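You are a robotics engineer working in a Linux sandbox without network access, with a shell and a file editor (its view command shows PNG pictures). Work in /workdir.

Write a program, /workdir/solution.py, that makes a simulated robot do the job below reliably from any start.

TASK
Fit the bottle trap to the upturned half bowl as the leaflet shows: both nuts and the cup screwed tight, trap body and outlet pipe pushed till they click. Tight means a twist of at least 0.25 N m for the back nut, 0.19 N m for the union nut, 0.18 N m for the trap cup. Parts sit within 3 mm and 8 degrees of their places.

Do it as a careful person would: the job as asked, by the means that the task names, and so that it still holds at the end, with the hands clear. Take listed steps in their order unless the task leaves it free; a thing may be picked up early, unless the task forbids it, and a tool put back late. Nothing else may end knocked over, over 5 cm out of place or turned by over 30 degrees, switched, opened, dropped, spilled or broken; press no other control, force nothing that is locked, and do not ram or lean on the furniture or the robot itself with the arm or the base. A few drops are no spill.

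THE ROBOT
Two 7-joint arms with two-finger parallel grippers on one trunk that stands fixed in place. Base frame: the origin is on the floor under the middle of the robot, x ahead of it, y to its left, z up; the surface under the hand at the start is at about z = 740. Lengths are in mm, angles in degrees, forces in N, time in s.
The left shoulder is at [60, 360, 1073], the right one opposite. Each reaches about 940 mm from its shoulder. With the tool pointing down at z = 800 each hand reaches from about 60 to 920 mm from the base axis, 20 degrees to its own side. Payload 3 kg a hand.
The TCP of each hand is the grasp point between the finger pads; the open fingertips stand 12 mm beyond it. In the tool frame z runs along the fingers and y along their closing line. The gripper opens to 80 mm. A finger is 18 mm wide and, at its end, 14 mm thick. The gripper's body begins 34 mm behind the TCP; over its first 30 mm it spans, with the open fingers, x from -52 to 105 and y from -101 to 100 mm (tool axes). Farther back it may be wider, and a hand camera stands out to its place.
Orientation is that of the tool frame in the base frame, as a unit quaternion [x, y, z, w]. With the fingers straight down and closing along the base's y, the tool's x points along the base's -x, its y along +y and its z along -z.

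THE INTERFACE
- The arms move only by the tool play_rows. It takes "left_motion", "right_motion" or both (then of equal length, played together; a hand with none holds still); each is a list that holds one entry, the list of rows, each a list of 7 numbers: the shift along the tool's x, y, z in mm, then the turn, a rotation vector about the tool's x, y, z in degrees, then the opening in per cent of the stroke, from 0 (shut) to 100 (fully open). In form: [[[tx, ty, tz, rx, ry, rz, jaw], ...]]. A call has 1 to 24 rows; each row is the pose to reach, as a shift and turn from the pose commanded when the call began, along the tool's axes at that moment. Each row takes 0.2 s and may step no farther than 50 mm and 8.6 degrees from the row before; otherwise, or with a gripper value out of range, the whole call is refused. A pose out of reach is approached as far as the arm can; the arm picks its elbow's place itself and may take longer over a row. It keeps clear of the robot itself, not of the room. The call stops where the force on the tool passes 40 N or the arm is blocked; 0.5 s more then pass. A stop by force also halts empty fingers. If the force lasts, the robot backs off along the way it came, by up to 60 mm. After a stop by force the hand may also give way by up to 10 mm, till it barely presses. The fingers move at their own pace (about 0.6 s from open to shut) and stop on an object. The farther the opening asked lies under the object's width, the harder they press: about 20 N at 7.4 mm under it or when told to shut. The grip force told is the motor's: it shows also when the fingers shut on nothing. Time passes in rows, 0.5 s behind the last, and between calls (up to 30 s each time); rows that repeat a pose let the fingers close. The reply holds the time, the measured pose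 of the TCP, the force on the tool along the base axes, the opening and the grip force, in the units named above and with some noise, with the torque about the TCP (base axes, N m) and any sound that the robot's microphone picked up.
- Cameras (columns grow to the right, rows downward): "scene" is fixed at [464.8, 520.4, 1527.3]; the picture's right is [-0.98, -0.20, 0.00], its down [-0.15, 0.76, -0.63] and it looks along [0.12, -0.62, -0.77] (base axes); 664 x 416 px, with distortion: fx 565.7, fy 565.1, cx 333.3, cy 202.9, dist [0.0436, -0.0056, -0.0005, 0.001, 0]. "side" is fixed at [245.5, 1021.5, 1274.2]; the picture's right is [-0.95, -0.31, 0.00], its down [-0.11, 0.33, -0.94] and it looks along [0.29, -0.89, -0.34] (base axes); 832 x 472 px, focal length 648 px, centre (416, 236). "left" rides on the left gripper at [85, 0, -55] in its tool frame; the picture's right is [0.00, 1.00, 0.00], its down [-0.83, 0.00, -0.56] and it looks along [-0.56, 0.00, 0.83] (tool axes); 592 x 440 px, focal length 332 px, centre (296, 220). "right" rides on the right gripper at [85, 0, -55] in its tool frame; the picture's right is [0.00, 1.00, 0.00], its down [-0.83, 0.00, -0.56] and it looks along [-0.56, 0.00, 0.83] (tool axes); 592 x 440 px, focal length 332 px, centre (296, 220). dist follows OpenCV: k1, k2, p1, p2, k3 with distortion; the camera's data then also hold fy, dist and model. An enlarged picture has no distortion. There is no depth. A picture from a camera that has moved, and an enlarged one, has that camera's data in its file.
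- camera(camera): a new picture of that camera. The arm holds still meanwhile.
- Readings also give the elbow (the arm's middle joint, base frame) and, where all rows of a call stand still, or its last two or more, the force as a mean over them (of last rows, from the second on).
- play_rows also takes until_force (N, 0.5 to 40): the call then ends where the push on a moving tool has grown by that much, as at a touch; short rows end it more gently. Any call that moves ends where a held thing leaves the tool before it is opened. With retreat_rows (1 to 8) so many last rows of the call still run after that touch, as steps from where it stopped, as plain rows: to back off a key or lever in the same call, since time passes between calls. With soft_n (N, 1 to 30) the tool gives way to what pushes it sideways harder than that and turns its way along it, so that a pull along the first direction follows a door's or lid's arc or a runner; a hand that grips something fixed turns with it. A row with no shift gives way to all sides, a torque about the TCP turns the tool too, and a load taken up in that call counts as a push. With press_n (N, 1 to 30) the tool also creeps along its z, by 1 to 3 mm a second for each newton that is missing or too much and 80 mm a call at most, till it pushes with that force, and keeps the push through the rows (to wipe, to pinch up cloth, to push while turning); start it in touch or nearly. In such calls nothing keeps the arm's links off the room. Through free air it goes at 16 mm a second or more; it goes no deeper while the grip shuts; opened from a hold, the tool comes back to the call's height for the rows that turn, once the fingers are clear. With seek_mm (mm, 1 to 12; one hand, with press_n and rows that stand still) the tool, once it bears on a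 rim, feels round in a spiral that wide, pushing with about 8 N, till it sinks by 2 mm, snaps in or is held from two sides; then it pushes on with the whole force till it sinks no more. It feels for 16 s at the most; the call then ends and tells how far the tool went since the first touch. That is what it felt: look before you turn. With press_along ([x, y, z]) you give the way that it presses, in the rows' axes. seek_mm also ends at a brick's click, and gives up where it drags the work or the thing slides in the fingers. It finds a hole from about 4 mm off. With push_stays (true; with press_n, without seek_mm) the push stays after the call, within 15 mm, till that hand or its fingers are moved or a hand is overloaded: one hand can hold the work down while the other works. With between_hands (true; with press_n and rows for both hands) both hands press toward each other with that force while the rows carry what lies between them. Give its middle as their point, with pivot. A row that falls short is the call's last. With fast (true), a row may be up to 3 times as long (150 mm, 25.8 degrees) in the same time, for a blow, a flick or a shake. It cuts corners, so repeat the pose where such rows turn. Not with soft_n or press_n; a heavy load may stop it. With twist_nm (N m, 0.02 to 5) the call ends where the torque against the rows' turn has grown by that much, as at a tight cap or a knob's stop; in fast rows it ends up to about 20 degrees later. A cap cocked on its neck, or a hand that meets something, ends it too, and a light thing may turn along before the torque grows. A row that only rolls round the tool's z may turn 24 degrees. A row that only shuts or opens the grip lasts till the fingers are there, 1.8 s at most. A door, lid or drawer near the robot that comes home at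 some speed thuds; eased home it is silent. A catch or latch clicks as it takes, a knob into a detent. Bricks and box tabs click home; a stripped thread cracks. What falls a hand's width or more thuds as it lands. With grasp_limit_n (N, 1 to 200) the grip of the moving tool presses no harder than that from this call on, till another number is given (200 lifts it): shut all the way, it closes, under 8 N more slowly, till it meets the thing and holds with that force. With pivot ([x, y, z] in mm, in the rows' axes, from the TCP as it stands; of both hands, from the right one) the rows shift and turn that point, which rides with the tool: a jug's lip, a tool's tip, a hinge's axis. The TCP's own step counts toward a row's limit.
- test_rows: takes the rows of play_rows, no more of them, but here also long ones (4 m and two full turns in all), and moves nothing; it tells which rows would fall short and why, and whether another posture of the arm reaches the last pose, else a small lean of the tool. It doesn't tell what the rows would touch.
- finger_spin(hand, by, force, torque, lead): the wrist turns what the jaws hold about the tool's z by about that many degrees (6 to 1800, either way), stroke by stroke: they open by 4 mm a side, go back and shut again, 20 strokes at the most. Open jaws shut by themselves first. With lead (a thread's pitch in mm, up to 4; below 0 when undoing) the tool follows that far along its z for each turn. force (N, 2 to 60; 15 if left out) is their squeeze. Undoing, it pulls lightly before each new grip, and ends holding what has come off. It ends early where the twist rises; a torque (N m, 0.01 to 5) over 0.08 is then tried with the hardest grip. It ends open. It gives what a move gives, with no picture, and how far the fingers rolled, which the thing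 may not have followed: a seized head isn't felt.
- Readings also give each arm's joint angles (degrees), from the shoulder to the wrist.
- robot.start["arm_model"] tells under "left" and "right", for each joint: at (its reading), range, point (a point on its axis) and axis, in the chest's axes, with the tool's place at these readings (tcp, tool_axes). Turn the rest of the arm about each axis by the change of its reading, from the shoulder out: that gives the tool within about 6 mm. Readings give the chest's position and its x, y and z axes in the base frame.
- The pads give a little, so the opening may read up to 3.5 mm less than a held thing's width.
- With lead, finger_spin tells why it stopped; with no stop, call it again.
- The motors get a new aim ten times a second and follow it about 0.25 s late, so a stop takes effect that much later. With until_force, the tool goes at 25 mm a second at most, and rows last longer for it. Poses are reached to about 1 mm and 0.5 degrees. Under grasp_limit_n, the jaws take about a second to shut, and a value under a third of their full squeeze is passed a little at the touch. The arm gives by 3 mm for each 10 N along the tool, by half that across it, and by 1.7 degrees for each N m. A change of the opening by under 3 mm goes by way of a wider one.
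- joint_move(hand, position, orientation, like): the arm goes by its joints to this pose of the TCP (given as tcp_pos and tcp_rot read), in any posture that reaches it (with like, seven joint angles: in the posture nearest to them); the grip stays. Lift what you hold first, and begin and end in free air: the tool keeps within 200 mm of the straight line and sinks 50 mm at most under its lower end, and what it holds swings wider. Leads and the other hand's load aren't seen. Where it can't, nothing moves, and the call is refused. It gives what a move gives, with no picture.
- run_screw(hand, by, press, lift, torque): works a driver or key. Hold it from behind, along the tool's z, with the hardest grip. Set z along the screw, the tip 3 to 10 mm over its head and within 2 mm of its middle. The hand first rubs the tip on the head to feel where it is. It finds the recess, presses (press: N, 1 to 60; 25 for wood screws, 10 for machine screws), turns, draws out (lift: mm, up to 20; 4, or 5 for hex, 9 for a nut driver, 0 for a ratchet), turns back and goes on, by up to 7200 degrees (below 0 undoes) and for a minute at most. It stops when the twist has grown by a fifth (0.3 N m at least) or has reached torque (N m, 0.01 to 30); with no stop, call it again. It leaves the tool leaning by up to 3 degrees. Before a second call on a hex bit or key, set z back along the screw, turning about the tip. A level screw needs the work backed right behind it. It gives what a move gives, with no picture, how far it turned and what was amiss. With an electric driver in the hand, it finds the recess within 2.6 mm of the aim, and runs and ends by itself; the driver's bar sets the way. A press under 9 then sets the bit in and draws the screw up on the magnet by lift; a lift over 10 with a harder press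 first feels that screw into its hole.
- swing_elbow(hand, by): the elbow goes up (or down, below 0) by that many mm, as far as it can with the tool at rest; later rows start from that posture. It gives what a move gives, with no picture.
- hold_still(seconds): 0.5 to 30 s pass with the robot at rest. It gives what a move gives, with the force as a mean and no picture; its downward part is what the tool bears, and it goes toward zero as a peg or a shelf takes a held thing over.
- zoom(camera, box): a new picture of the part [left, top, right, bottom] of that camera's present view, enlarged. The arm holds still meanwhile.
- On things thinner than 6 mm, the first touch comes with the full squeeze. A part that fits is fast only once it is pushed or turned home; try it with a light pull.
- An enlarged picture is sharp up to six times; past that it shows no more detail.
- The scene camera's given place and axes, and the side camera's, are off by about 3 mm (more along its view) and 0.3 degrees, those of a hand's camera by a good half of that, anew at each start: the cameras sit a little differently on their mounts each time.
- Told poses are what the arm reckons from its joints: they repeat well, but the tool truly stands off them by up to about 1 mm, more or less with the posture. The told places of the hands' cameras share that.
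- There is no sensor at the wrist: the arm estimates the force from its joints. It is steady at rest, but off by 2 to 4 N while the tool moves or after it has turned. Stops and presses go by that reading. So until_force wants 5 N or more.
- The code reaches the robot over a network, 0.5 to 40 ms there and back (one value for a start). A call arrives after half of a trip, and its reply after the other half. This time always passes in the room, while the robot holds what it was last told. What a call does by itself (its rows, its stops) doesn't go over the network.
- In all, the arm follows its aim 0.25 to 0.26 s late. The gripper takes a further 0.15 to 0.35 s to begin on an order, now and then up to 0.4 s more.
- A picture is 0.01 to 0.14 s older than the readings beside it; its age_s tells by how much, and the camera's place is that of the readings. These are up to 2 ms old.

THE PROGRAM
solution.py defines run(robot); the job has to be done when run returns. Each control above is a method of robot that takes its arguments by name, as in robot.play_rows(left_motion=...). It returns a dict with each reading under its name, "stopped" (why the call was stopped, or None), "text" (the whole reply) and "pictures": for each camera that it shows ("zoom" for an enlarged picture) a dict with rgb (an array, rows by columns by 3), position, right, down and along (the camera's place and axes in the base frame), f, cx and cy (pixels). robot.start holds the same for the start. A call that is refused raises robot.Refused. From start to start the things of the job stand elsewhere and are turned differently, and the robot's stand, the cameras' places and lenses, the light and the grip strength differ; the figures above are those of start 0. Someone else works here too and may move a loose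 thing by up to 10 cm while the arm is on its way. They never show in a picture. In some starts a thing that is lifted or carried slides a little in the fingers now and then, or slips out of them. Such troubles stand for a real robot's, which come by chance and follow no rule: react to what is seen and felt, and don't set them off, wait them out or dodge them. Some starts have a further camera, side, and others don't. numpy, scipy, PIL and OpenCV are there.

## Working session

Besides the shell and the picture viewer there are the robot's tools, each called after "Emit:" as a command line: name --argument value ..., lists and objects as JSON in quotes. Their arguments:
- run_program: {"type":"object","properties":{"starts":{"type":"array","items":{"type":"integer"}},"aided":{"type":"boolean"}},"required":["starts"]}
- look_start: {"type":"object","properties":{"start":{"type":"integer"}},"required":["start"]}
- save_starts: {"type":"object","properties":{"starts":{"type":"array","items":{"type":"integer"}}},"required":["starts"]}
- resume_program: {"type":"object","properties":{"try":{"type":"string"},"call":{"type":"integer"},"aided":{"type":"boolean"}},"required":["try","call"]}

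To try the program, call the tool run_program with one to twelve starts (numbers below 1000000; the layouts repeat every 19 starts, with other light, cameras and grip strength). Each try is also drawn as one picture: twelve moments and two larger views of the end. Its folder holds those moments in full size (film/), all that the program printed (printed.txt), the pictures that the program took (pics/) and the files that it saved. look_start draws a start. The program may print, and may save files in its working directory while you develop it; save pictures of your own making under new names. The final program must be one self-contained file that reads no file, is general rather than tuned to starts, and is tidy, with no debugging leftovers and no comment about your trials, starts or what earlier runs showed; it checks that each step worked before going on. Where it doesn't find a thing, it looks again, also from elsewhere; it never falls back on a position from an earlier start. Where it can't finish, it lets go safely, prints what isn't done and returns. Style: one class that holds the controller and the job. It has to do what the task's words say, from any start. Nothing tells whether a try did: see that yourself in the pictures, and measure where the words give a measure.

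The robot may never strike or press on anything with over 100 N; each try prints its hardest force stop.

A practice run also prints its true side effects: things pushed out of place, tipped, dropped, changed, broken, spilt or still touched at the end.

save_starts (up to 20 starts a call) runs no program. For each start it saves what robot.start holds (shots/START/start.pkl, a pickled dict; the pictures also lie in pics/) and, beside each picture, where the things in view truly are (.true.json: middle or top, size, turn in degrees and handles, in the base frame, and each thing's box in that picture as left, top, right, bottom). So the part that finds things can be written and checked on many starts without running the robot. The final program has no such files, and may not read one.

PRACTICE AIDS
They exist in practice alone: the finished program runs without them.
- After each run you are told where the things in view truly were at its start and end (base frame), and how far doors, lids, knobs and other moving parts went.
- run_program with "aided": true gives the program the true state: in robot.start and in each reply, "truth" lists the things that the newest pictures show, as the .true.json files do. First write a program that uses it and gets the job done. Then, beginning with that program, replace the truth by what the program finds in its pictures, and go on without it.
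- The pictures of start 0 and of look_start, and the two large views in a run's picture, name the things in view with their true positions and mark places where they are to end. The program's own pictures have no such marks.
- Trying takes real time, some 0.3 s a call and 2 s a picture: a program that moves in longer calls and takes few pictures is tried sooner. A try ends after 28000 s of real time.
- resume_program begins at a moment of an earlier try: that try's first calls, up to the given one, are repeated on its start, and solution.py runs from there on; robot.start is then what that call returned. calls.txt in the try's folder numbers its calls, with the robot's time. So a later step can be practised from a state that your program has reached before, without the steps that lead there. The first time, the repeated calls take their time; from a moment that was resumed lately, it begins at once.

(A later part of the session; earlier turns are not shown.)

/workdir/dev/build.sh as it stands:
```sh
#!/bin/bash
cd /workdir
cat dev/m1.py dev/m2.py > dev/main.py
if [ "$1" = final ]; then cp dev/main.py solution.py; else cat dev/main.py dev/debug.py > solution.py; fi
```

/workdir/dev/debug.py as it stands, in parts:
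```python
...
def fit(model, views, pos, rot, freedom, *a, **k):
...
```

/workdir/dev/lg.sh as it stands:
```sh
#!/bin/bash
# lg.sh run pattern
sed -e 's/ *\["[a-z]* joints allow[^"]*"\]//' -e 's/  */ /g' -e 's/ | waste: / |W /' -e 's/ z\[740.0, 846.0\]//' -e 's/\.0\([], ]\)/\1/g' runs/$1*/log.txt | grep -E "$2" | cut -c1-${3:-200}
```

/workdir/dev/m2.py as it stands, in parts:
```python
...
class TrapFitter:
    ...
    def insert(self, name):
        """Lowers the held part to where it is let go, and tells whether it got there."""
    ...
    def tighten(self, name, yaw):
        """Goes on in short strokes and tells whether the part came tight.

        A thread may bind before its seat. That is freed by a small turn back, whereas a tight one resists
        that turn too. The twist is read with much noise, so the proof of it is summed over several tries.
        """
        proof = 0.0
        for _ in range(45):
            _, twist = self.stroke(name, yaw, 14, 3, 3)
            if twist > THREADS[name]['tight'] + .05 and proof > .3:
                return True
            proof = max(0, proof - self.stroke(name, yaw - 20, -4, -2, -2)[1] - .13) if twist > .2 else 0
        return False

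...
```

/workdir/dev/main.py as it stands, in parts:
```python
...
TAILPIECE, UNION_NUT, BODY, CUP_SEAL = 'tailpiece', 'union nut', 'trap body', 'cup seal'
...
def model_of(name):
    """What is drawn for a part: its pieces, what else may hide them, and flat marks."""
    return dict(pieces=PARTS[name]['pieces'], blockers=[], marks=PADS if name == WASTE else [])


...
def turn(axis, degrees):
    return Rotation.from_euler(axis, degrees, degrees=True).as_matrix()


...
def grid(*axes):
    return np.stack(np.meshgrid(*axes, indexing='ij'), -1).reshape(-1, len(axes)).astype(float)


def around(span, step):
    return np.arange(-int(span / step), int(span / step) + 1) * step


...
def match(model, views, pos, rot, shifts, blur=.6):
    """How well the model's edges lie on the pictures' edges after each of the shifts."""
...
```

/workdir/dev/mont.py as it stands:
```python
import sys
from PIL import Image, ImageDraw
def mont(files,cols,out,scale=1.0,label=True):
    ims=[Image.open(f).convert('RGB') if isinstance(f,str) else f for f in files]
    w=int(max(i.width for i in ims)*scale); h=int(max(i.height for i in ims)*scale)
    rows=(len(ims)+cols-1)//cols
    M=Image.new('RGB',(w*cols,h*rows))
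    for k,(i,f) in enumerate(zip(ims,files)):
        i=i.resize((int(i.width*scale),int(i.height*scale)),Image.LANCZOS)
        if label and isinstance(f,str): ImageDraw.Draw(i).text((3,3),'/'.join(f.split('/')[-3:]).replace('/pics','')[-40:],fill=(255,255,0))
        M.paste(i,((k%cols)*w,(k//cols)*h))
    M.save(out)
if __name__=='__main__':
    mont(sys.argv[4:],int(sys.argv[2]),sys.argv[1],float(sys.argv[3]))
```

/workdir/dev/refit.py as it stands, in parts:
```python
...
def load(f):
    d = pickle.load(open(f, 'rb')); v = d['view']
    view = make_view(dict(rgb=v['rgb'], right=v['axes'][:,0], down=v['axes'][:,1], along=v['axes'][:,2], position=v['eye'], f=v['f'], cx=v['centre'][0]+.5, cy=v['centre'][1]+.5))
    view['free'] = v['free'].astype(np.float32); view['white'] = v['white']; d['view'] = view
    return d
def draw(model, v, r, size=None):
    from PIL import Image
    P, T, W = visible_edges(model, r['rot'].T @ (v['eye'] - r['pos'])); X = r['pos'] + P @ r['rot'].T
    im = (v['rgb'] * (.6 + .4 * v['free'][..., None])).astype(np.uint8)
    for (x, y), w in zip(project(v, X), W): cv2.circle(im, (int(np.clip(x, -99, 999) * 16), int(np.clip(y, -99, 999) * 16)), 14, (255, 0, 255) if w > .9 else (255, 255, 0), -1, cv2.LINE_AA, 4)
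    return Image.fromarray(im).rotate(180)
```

```bash
cd /workdir; sed -i 's/self.stroke(name, yaw, 14, 3, 3)/self.stroke(name, yaw, 11, 3, 3)/; s/yaw - 20, -4, -2, -2/yaw - 17, -4, -2, -2/' dev/m2.py
echo ==45; dev/lg.sh 031_start45 '.' 210 | awk '/DONE cup seal/{f=1} f' | grep -v 'test_rows' | head -32; echo ==47; dev/lg.sh 031_start47 '.' 210 | awk '/DONE back nut/{f=1} f' | head -24
```

```text
==45
[810 1226.1] DONE cup seal cpu 82
[810 1226.1] grasps dip tube 369 ((1.99 left -140.00 0) (2.19 left -150.00 0))
[814 1235.7] fit88 pick [501.43 -29.69 739.36] axis [-0. 0.] yaw -0 score 0.93 seen 1.00
[819 1240.2] call {'until_force': 7} [501.5, -29.4, 808.6] F [-0.5, -0.7, -1.1] T -0.08 w 48.1 g 0 q7 -63.6 
[819 1241.8] lower ([501.43 -29.69 808. ] -140.00 0) -> 0.60
[821 1244.7] pick dip tube left ([501.9 -29.7 838.1] -140.12 0.12) held [-0.4 -0. 68.5] 34.8 dip tube: [502, -29] z[769, 838] yaw 117 tilt 1
[823 1248.6] fit89 measure_held [656.32 -49.41 980.6 ] axis [0.09 0.14] yaw -0 score 0.91 seen 0.79
[823 1248.6] held [-0.42 0.21 68.6 ] [ 0.01 -0. -1. ]
[824 1248.6] fit90 measure_mouth [691.05 -22.04 809.35] axis [0. 0.] yaw -142.5 score 0.83 seen 1.00
[824 1248.6] aim (dip tube) -> ([690.86 -21.92 977.95] -140.12 0.41 50.90)
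[830 1254.6] call {'until_force': 7} [691.1, -22.4, 1024.9] F [1.9, 0.4, 0.6] T 0.1 w 34.8 g 39.5 q7 -90.5 
[830 1256.3] lower ([ 690.86 -21.92 1024.85] -140.12 0.41 1.50) -> 0.05
[831 1256.3] call {'until_force': 7} [690.7, -21.2, 983.3] F [-1.7, -0.8, 1] T 0.01 w 34.8 g 39.5 q7 -89 stopped in row 13 (left hand): the force on the tool changed by as much as was asked; the commanded pose 
[832 1259.6] call {'until_force': 7} [690.9, -21.5, 983.3] F [0.3, 0.4, -0.4] T -0.02 w 34.8 g 40.1 q7 -89.1 stopped in row 3 (left hand): the force on the tool changed by as much as was asked; the commanded po
[832 1260.8] lower ([690.86 -21.92 978.45] -140.12 0.41 4) -> 4.85
[833 1262.2] insert (dip tube) -> False
[835 1263.7] fit91 measure_held [656.35 -50.74 981.17] axis [0.05 0.18] yaw -0 score 0.89 seen 0.79
[835 1263.7] held [-0.31 0.05 68.63] [ 0.01 -0. -1. ]
[836 1263.7] fit92 measure_mouth [690.89 -22.17 809.39] axis [0. 0.] yaw -142.5 score 0.83 seen 1.00
[836 1263.7] aim (dip tube) -> ([690.76 -22.22 978.02] -140.12 0.37 50.90)
[842 1269.8] call {'until_force': 7} [690.9, -21.8, 1025.4] F [1, 0.9, 0.5] T 0.17 w 34.8 g 39.6 q7 -90 
[842 1271.5] lower ([ 690.76 -22.22 1024.92] -140.12 0.37 1.50) -> 0.48
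[843 1271.5] call {'until_force': 7} [690.9, -21.6, 982.9] F [-0.6, -0.5, 1.6] T -0.13 w 34.8 g 39.7 q7 -89.2 stopped in row 13 (left hand): the force on the tool changed by as much as was asked; the commanded 
[844 1274.7] call {'until_force': 7} [690.8, -21.6, 982.9] F [0.4, -0.4, -0.2] T -0.02 w 34.8 g 39.6 q7 -89.3 stopped in row 3 (left hand): the force on the tool changed by as much as was asked; the commanded p
[844 1275.9] lower ([690.76 -22.22 978.52] -140.12 0.37 4) -> 4.38
[845 1277.2] insert (dip tube) -> False
[847 1278.8] fit93 measure_held [655.99 -51.8 981.26] axis [ 0.31 -0.09] yaw -0.1 score 0.88 seen 0.80
[847 1278.8] held [-0.57 0.02 68.54] [ 0.01 0. -1. ]
[848 1278.8] fit94 measure_mouth [691. -22.22 809.44] axis [0. 0.] yaw -142.5 score 0.79 seen 1.00
[848 1278.8] aim (dip tube) -> ([690.95 -22.23 977.99] -140.23 0.51 50.90)
[854 1284.8] call {'until_force': 7} [690.9, -22.3, 1024.8] F [-0.4, -0.8, 0.2] T 0.15 w 34.8 g 40.2 q7 -90.6 
[854 1286.5] lower ([ 690.95 -22.23 1024.89] -140.23 0.51 1.50) -> -0.09
==47
[217 416.4] DONE back nut cpu 64
[217 416.4] grasps flanged seal 283 ((52.13 left -60.00 -20) (83.76 right 120.00 20))
[220 421.1] fit45 pick [642.59 129.18 740.34] axis [-0. 0.] yaw -0 score 0.92 seen 1.00
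[223 423.7] call {'until_force': 7} [641.5, 131.4, 758] F [-0.5, -0.1, -1.5] T 0.19 w 57.4 g 0 q7 -53.4 
[223 425.2] lower ([641.43 131.18 758.28] -60.00 -20) -> -0.28
[225 428.6] pick flanged seal left ([641.3 131.5 788.4] -59.76 -19.60) held [ 3.64 -0. 17.81] 44 flanged seal: [643, 130] z[770, 788] yaw -173 tilt 1
[227 432.1] fit46 measure_held [643.69 -49.67 866.35] axis [-0.94 0. ] yaw 0.3 score 0.85 seen 0.86
[227 432.1] held [ 3.16 0.01 17.52] [-0.33 -0.01 -0.94]
[228 432.1] fit47 measure_mouth [631.95 -28.24 809.91] axis [-0. -0.] yaw -96.9 score 0.94 seen 1.00
[228 432.1] aim (flanged seal) -> ([630.52 -25.81 854.48] -59.70 -19.35 9.00)
[234 437.9] call {'until_force': 7} [630.7, -26, 861.3] F [0.8, -0.1, 0.4] T -0.15 w 44 g 33.7 q7 -30.8 stopped in row 5 (left hand): the force on the tool changed by as much as was asked; the commanded pose no
[235 439.4] call {'until_force': 7} [630.5, -26.2, 860.9] F [-2.2, 1.8, 3] T 0.06 w 44 g 34.2 q7 -30.8 
[235 440.6] lower ([630.52 -25.81 859.48] -59.70 -19.35 1.50) -> 1.42
[236 440.6] call {'until_force': 7} [630.4, -26.1, 860.8] F [-0.6, -0.2, -0.4] T 0.13 w 44 g 34 q7 -30.7 stopped in row 2 (left hand): the force on the tool changed by as much as was asked; the commanded pose n
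[237 441.7] call {'until_force': 7} [630.4, -26.1, 860.8] F [1.2, 1.2, 1] T -0.11 w 44 g 33.8 q7 -30.7 stopped in row 2 (left hand): the force on the tool changed by as much as was asked; the commanded pose now
[237 442.8] lower ([630.52 -25.81 856.98] -59.70 -19.35 4) -> 3.82
[238 443.9] insert (flanged seal) -> False
[240 445.2] fit48 measure_held [645.19 -50.15 866.31] axis [-1.29 -0.07] yaw 0.4 score 0.82 seen 0.86
[240 445.2] held [ 2.93 0.08 17.5 ] [-0.32 -0.02 -0.95]
[241 445.2] fit49 measure_mouth [632.12 -28.21 810.13] axis [-0. -0.] yaw -96.9 score 0.94 seen 1.00
[241 445.2] aim (flanged seal) -> ([630.63 -25.81 854.65] -59.73 -18.64 9.00)
[247 451.1] call {'until_force': 7} [630.3, -26.2, 860.6] F [0.7, 1.1, 2.9] T 0.18 w 44 g 34 q7 -30 
[247 452.9] lower ([630.63 -25.81 859.65] -59.73 -18.64 1.50) -> 0.95
[248 452.9] call {'until_force': 7} [630.5, -26.1, 860.6] F [-0.5, -0.8, -0.1] T -0.17 w 44 g 34.4 q7 -30 stopped in row 2 (left hand): the force on the tool changed by as much as was asked; the commanded pose 
```

```bash
cd /workdir; ls dev/*.png /tmp/*leaf* 2>/dev/null | head; grep -l . runs/*/leaf* 2>/dev/null | head; ls runs/00[1-3]*/ | head -30; echo ==44; dev/lg.sh 031_start44 '.' 200 | awk '/DONE union nut/{f=1} f' | grep -v 'test_rows' | sed -n '2,24p'; echo ==43;  dev/lg.sh 031_start43 '.' 250 | tail -12
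```

```text
dev/v.png
dev/v2.png
dev/v3.png
runs/004_start0/leaf_00.png
runs/004_start0/leaf_01.png
runs/004_start0/leaf_02.png
runs/004_start0/leaf_10.png
runs/004_start0/leaf_11.png
runs/004_start0/leaf_12.png
runs/004_start0/leaf_20.png
runs/004_start0/leaf_21.png
runs/004_start0/leaf_22.png
runs/002_start1/:
pics

runs/003_start0/:
calls.txt
film
film.png
pics
printed.txt
solution.py
==44
[482 807.4] grasps trap body 53 ((46.68 right 94.77 -10) (48.58 right 89.77 -10))
[485 810.6] fit59 pick [ 672.43 -188.75 740.76] axis [0. 0.] yaw -80.6 score 0.85 seen 0.85
[490 815.2] call {'until_force': 7} [672.4, -188.7, 796.1] F [0.3, 0.8, -0.3] T 0.16 w 68.7 g 0.1 q7 -104.9 
[490 817.5] lower ([ 672.43 -188.71 796.82] 94.42 -10) -> -0.72
[492 820.6] pick trap body right ([ 672.2 -188.8 826. ] 94.39 -10.06) held [10.09 0. 55.08] 56.5 trap body: [676, -212] z[770, 845] yaw -80 tilt 0
[494 824.5] fit60 measure_held [752.68 2.53 931.6 ] axis [-0.11 -1.52] yaw -104 score 0.35 seen 0.55
[494 824.5] fit61 measure_held [752.57 1.54 931.71] axis [0.44 0.04] yaw -103.1 score 0.38 seen 0.54
[494 824.5] fit62 measure_held [752.48 2.19 928.64] axis [-0.07 -0.36] yaw -102.3 score 0.24 seen 0.62
[494 824.5] fit63 measure_held [753.03 2.91 920.99] axis [3.32 8.5 ] yaw -103.1 score 0.29 seen 0.89
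[494 824.5] fit64 measure_held [752.4 1.76 923.96] axis [ 3.75 11.55] yaw -103 score 0.25 seen 0.84
[494 824.5] fit65 measure_held [751.74 -0.9 923.75] axis [ 4.8 13.37] yaw -103 score 0.37 seen 0.79
[494 824.5] fit66 measure_held [753.98 5.95 919.47] axis [2.32 5.65] yaw -103.2 score 0.24 seen 0.90
[494 824.5] held [10.09 0. 55.08] [-0.18 -0. -0.98]
[495 824.5] fit67 measure_mouth [681.49 -23.25 811.07] axis [-0. 0.] yaw -103.2 score 0.86 seen 0.97
[495 824.5] aim (trap body) -> ([681.53 -23.11 943.27] 71.65 -10.23 23.80)
[501 831.7] call {'until_force': 7} [682.2, -23.1, 966.6] F [-0.6, 0.4, 5.1] T -0.08 w 55.9 g 29.2 q7 -59.1 
[501 833.2] lower ([681.53 -23.11 963.07] 71.65 -10.23 1.50) -> 3.53
[502 834.3] insert (trap body) -> False
[504 836.6] fit68 measure_held [752.09 1.54 932.04] axis [ 0.06 -1.17] yaw -102.9 score 0.32 seen 0.55
[504 836.6] fit69 measure_held [751.51 -0.54 931.31] axis [0.5 0.71] yaw -102.7 score 0.31 seen 0.56
[504 836.6] fit70 measure_held [751.76 0.85 927.98] axis [0.03 0.12] yaw -102.4 score 0.18 seen 0.64
[504 836.6] fit71 measure_held [751.58 -0.51 922.55] axis [3.43 8.67] yaw -103.2 score 0.28 seen 0.88
[504 836.6] fit72 measure_held [752.06 1.53 924.31] axis [ 4.3 11.72] yaw -103.4 score 0.31 seen 0.82
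==43
[94 166.8] insert (rubber washer) -> True
[98 171] fit22 height_over_seat [666.86 -81.47 809.07] axis [-0. -0.] yaw -89 score 0.91 seen 1.00
[98 171] over seat rubber washer -0.93 bowl [666.48 -82.25 810. ] rubber washer: [667, -82] z[810, 815] yaw -92 tilt 0 |W [667, -83] yaw -89 tilt 0
[98 171] DONE rubber washer cpu 57
[98 171] grasps fibre washer 102 ((69.37 left 328.26 30) (72.47 right 208.26 30))
[103 183.6] fit23 pick [662.44 142.41 748.03] axis [ 0. -0.] yaw 178.3 score 0.91 seen 1.00
[105 185.3] call {} [666.1, 140.8, 770.4] F [-1.6, -0.6, -1.1] T -0.06 w 72 g 0.1 q7 16.9 ['left hand out of reach, approached as far as the arm can: row 2 (row 2: joint 1, 2 at its end (1 is at the shoulder); short by 3 mm and 0 degrees)']
[107 187.5] call {} [666.4, 142.1, 769.8] F [-2.3, -0.2, -0.6] T -0.04 w 72 g 0 q7 16.6 ['left hand out of reach, approached as far as the arm can: row 1 (row 1: joint 1 at its end (1 is at the shoulder); short by 5 mm and 0 degrees)']
[107 188.2] !! pick (fibre washer) RuntimeError('the left hand did not get to [667. 140. 770.]')
[107 188.2] !! fit_part (fibre washer) RuntimeError('the left hand did not get to [667. 140. 770.]')
[109 196.1] unwind () -> None
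[110 199.7] END ['rubber washer']
```

View /workdir/runs/031_start45/fit_090_measure_mouth.jpg

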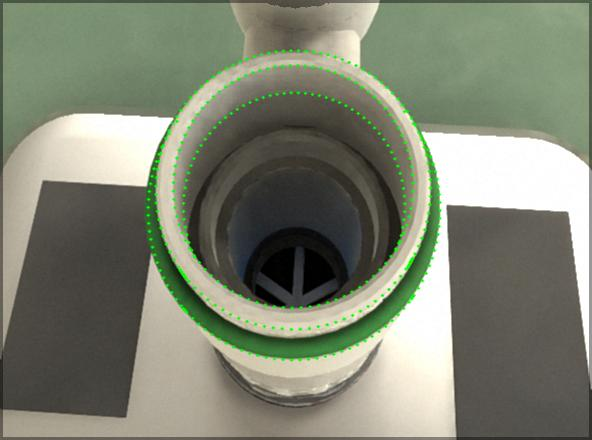

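```bash
cd /workdir; python dev/mont.py /tmp/m.png 3 .8 runs/004_start0/leaf_1?.png runs/004_start0/leaf_2?.png; python dev/mont.py /tmp/m2.png 2 1 runs/031_start44/fit_060_measure_held.jpg runs/031_start44/fit_061_measure_held.jpg runs/031_start44/fit_059_pick.jpg $(ls runs/031_start45/fit_*measure_held.jpg | sed -n '7p'); dev/lg.sh 031_start43 '.' 200 >/dev/null; tail -12 runs/031_start43/joints.txt | awk '{print $1,$2,$4,$5,$6,"|",$11,$12,$13,$14,$15,$16,$17}'
```

```text
96 play_rows 666.7 -81.9 875.4 | 20.6 34.1 4.6 99.7 -4.1 46.4 -58.8
97 play_rows 666.7 -77.0 901.3 | 20.0 32.2 5.7 98.7 -4.1 49.6 -62.1
99 play_rows 330.7 -521.3 1099.7 | -14.7 -45.8 -13.8 153.6 -10.2 71.6 -21.1
101 play_rows 666.4 137.6 853.8 | 164.0 -83.3 -99.2 64.3 -71.9 113.8 16.7
102 play_rows 667.8 140.4 854.7 | 163.5 -83.4 -98.9 64.3 -71.6 113.6 16.6
104 play_rows 666.3 141.2 770.5 | 163.4 -96.6 -92.4 63.3 -86.6 113.5 16.8
105 play_rows 666.1 140.8 770.4 | 163.4 -97.8 -90.6 63.3 -88.4 114.5 16.9
106 play_rows 666.5 142.1 769.8 | 163.7 -95.8 -93.7 62.8 -85.4 113.1 16.6
107 play_rows 666.4 142.1 769.8 | 163.7 -95.8 -93.7 62.8 -85.4 113.1 16.6
108 play_rows 559.3 240.5 1130.4 | 120.3 -77.5 -62.5 112.5 -66.6 109.6 28.4
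109 joint_move 559.5 240.7 1130.4 | 14.0 -7.9 -0.5 118.8 0.0 69.3 -18.2
110 play_rows 329.1 519.4 1101.0 | -10.0 -47.2 -17.3 153.5 -13.4 72.9 -18.0
```

View /tmp/m.png

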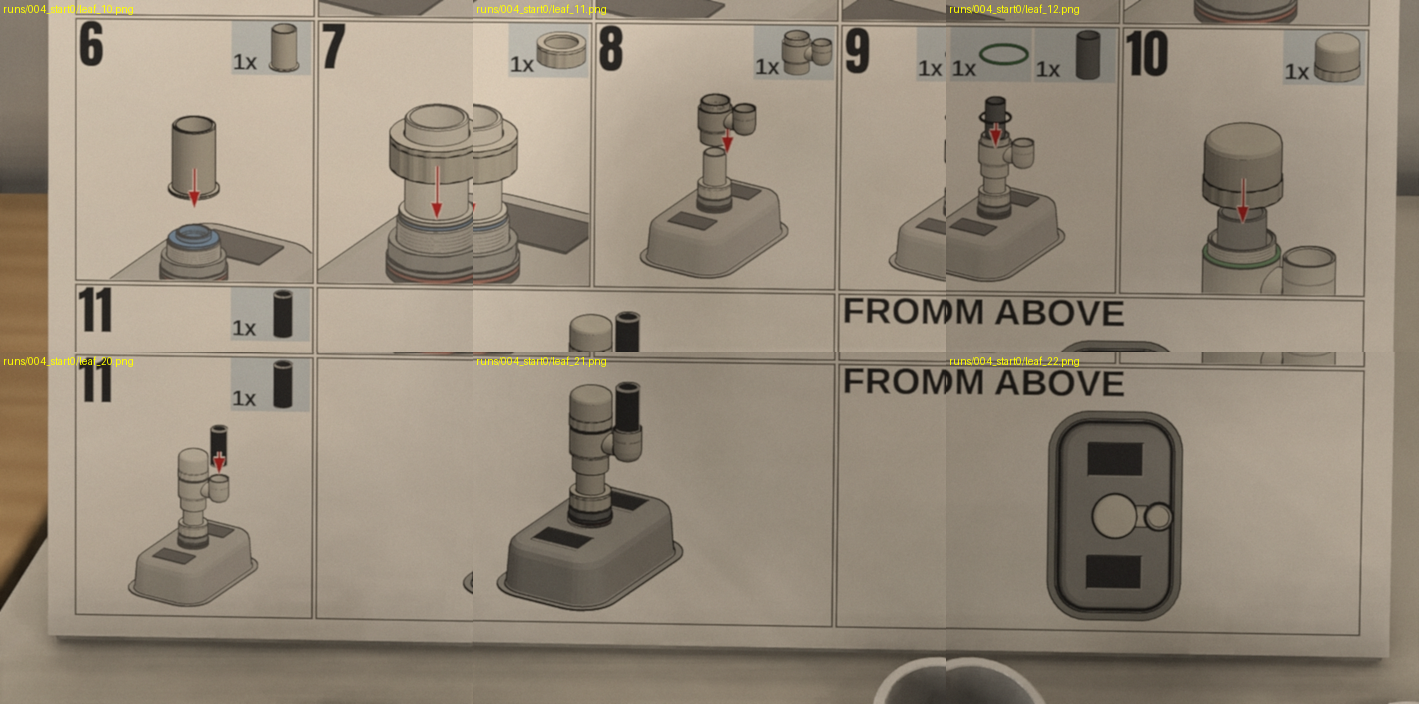

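View /tmp/m2.png

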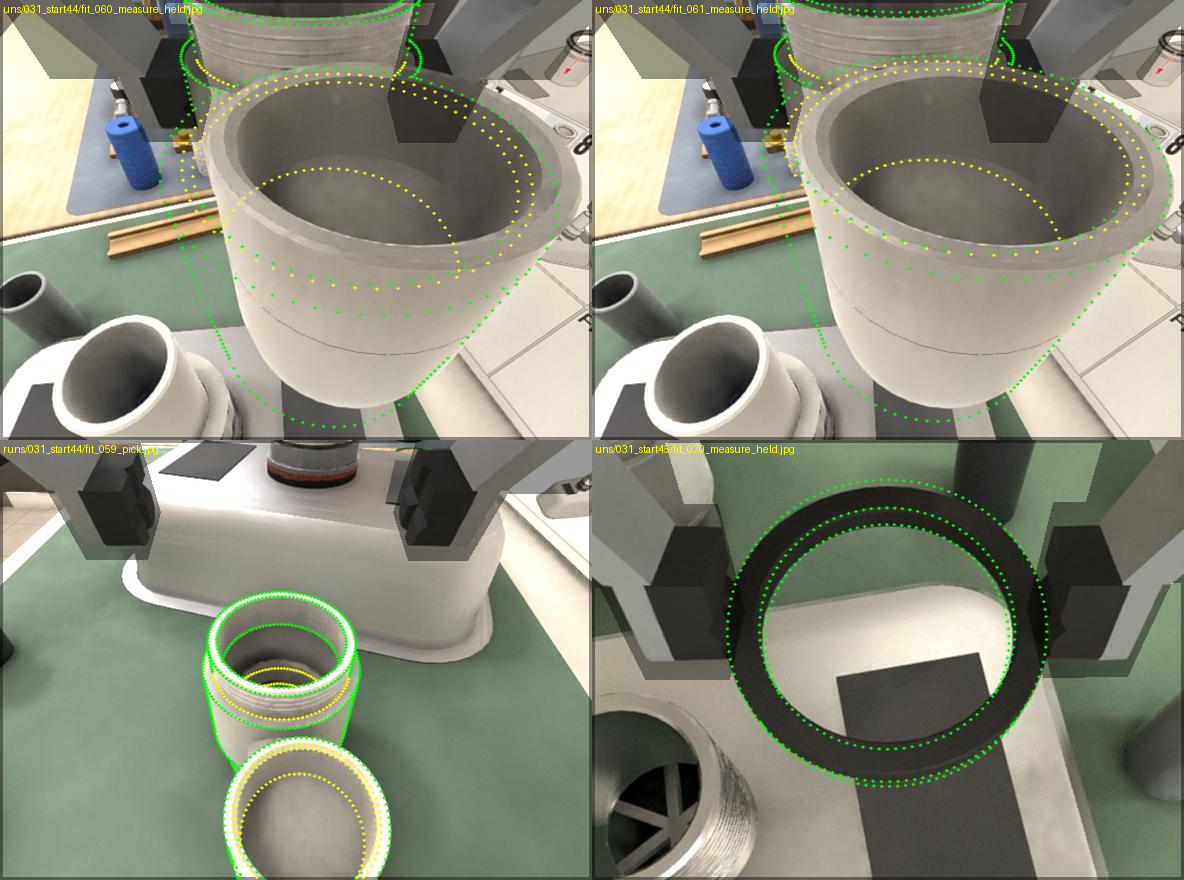

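```bash
cd /workdir; cat dev/refit.py; for r in 029_start41 029_start42 031_start45 031_start46 031_start44; do echo $r; dev/lg.sh $r '.' 170 | awk '/pick trap body/{f=1} /DONE trap body/{f=0} f' | grep -E 'pick trap|held|over seat' | head -4; done
```

```text
import pickle, sys, glob, numpy as np
sys.path.insert(0, '/workdir/dev')
from main import *
np.set_printoptions(suppress=True, precision=2, linewidth=200)
def load(f):
    d = pickle.load(open(f, 'rb')); v = d['view']
    view = make_view(dict(rgb=v['rgb'], right=v['axes'][:,0], down=v['axes'][:,1], along=v['axes'][:,2], position=v['eye'], f=v['f'], cx=v['centre'][0]+.5, cy=v['centre'][1]+.5))
    view['free'] = v['free'].astype(np.float32); view['white'] = v['white']; d['view'] = view
    return d
def draw(model, v, r, size=None):
    from PIL import Image
    P, T, W = visible_edges(model, r['rot'].T @ (v['eye'] - r['pos'])); X = r['pos'] + P @ r['rot'].T
    im = (v['rgb'] * (.6 + .4 * v['free'][..., None])).astype(np.uint8)
    for (x, y), w in zip(project(v, X), W): cv2.circle(im, (int(np.clip(x, -99, 999) * 16), int(np.clip(y, -99, 999) * 16)), 14, (255, 0, 255) if w > .9 else (255, 255, 0), -1, cv2.LINE_AA, 4)
    return Image.fromarray(im).rotate(180)
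029_start41
[451 813.3] pick trap body right ([ 653.7 -174.7 827.1] 84.49 -0.08) held [-0.25 0. 56.8 ] 56.6 trap body: [650, -198] z[770, 846] yaw -99 tilt 0
[453 817.4] fit64 measure_held [581.75 53.5 929.65] axis [-0.16 0.06] yaw -120.2 score 0.71 seen 0.70
[453 817.4] held [-0.1 -0.01 56.75] [-0. 0. -1.]
[465 831.9] over seat trap body 0.21 bowl [615.57 -13.91 810. ] trap body: [603, -34] z[887, 962] yaw -122 tilt 0 |W [615, -13] yaw -143 tilt 0
029_start42
[440 761.1] pick trap body left ([ 446.8 -242.7 827.5] -118.98 -0.20) held [-0.18 0. 57.5 ] 56.6 trap body: [448, -220] z[770, 845] yaw 86 tilt 0
[443 768.1] fit55 measure_held [682.73 -63.86 930.14] axis [ 0.3 -0.01] yaw -109.1 score 0.67 seen 0.69
[443 768.1] held [-0.43 0.04 57.06] [-0. -0. -1.]
[456 785.5] over seat trap body 0.59 bowl [621.69 -41.13 810. ] trap body: [614, -64] z[887, 962] yaw -109 tilt 0 |W [622, -41] yaw -109 tilt 0
031_start45
[770 1171] pick trap body right ([ 694.1 -186.1 826.3] 58.15 -0.10) held [ 0.27 -0. 56.8 ] 55.7 trap body: [685, -208] z[769, 844] yaw -111 tilt 0
[772 1174.2] fit75 measure_held [741.53 -63.69 930.04] axis [ 0.16 -0.01] yaw -143 score 0.64 seen 0.68
[772 1174.2] fit76 measure_held [741.27 -63.96 931.81] axis [ 0.66 -0.17] yaw -143.5 score 0.38 seen 0.66
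[772 1174.2] fit77 measure_held [742.31 -63.26 929.73] axis [-0.47 -0.65] yaw -143.2 score 0.40 seen 0.69
031_start46
[526 880.6] pick trap body right ([ 705.7 -257.9 826.5] 110.78 -0.07) held [-0.13 0. 56.9 ] 56.6 trap body: [714, -280] z[770, 845] yaw -70 tilt 0
[528 884.5] fit72 measure_held [737.64 -74.16 930.27] axis [ 0.14 -0.15] yaw -138.3 score 0.62 seen 0.70
[528 884.5] fit73 measure_held [737.53 -74.34 932.44] axis [ 0.16 -0.07] yaw -138.2 score 0.31 seen 0.68
[528 884.5] fit74 measure_held [737.82 -74.11 928.92] axis [-0.01 -0.48] yaw -138.5 score 0.34 seen 0.72
031_start44
[492 820.6] pick trap body right ([ 672.2 -188.8 826. ] 94.39 -10.06) held [10.09 0. 55.08] 56.5 trap body: [676, -212] z[770, 845] yaw -80 tilt 0
[494 824.5] fit60 measure_held [752.68 2.53 931.6 ] axis [-0.11 -1.52] yaw -104 score 0.35 seen 0.55
[494 824.5] fit61 measure_held [752.57 1.54 931.71] axis [0.44 0.04] yaw -103.1 score 0.38 seen 0.54
[494 824.5] fit62 measure_held [752.48 2.19 928.64] axis [-0.07 -0.36] yaw -102.3 score 0.24 seen 0.62
```

```bash
cd /workdir; dev/build.sh; cat > /tmp/r.py <<'E'
import sys; sys.path.insert(0,'/workdir/dev')
from refit import *
from PIL import Image
d=load('/workdir/runs/031_start44/fit_060.pkl'); v=d['view']; axes=d['extra'][0]; pos,rot=d['pos'],d['rot']
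m=model_of(BODY); res=[]
tcp=pos-axes@np.array([10.09,0,55.08])
for a in around(9,1.5):
  for yaw in around(9,1.5):
    tip=Rotation.from_rotvec(axes[:,1]*a,True).as_matrix(); r=tip@rot@turn('z',yaw); p=tcp+tip@(pos-tcp)
    sh=grid(around(4,.5),[0],around(4,.5))@axes.T
    sc=match(m,[v],p,r,sh,.3); res.append((sc.max(),a,yaw,p+sh[sc.argmax()],r))
res.sort(key=lambda x:-x[0]); ims=[]
for sc,a,yaw,p,r in res[:5]:
    f=fit(m,[v],p,r,[2,.7,2,.7,4,3],axes); print(round(sc,3),a,yaw,axes.T@(f['pos']-pos),np.degrees(Rotation.from_matrix(axes.T@f['rot']@rot.T@axes).as_rotvec()),f['score'],f['seen'])
    ims.append(draw(m,v,f))
ims[0].save('/tmp/a.png')
E
python /tmp/r.py; python dev/mont.py /tmp/m.png 2 1 /tmp/a.png runs/031_start45/fit_075_measure_held.jpg runs/031_start46/fit_072_measure_held.jpg runs/029_start42/fit_055_measure_held.jpg
```

```text
0.148 0.0 3.0 [-1.84  0.5  -0.35] [-0.87 -0.04 -2.87] 0.665771812080537 0.5937437736600917
0.119 3.0 3.0 [0.55 0.07 0.05] [-0.67  2.22 -2.83] 0.498458376156218 0.5908906882591093
0.116 -3.0 3.0 [-4.51 -0.07 -2.69] [-0.48 -3.04 -2.75] 0.5049870705578131 0.5423762772991384
0.106 -1.5 3.0 [-1.98  0.43 -0.4 ] [-0.8  -0.16 -2.89] 0.6808080808080808 0.5929327211020164
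0.106 1.5 3.0 [-1.78  0.52 -0.32] [-0.9   0.   -2.88] 0.67 0.5965400676078744
```

View /tmp/m.png

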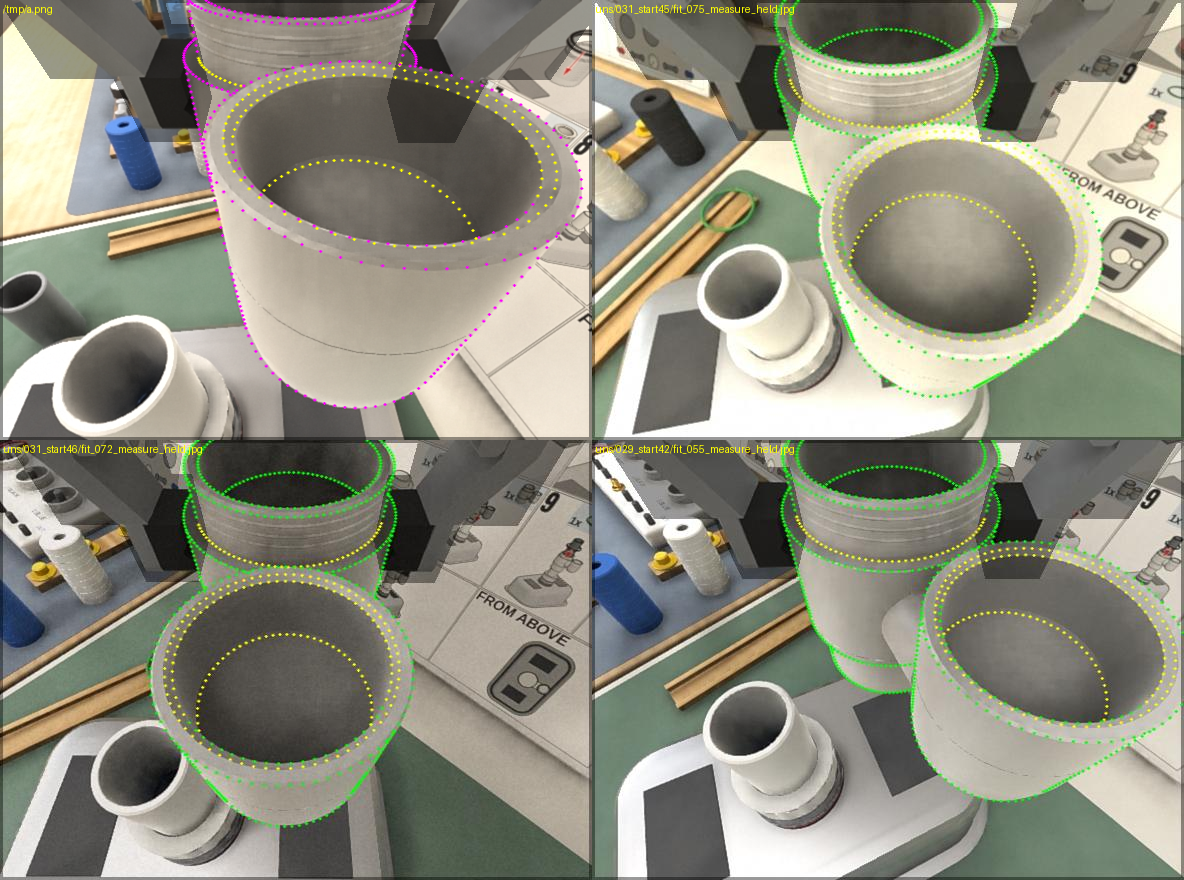

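```bash
cd /workdir; cat runs/0{27,29,31}_*/log.txt | grep 'over seat' | sed -E 's/.*over seat ([a-z ]+) ([-0-9.]+|None) bowl.*/\1:\2/' | sort | awk -F: '{a[$1]=a[$1]" "$2} END{for(k in a) print k, a[k]}' | cut -c1-260; cat runs/0{27,29,31}_*/log.txt | grep 'height_over_seat' | grep -o 'score [0-9.]*' | sort | awk '{printf "%s ", $2}' | cut -c1-150; echo; grep -h -E 'slipped|no longer|did not get hold|met something' runs/0{2,3}*/printed.txt | sort | uniq -c
```

```text
tailpiece  0.12 0.26 0.35 0.54 0.90 1.07 1.17 1.28 2.07
flanged seal  -0.25 -0.47 0.06 0.09 0.57 0.60 0.66 0.72 0.75 1.20
trap body  -0.41 0.21 0.22 0.59
rubber washer  -0.27 -0.33 -0.40 -0.62 -0.65 -0.81 -0.86 -0.86 -0.93 -1.12 -1.22 -1.55 -1.56
back nut  -0.11 -0.16 -0.19 -0.25 -0.26 -0.27 -0.28 -0.33 0.00 0.01 0.02 0.03 0.07 0.07 0.15 0.16 0.16 0.21 0.25 0.31 0.31 0.35 0.42 0.63
fibre washer  -0.32 -0.45 -0.52 -0.66 -0.67 -1.01 -1.13 -1.31 -1.39 -1.39 -1.77 -1.94
union nut  -0.04 -0.11 -0.30 -0.67 0.05 0.09 0.23 0.42 0.79 0.80 0.97 1.01 1.69 2.41
cup seal  -2.75 0.20 1.75
0.60 0.63 0.65 0.65 0.66 0.66 0.67 0.69 0.71 0.71 0.72 0.73 0.73 0.73 0.73 0.73 0.73 0.74 0.74 0.74 0.74 0.74 0.75 0.75 0.75 0.75 0.76 0.76 0.76 0.77 

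      1 the fingers did not get hold of the back nut; looking for it
      1 the tailpiece is no longer where it was; looking for it
      1 the tailpiece slipped out of the fingers; looking for it
```

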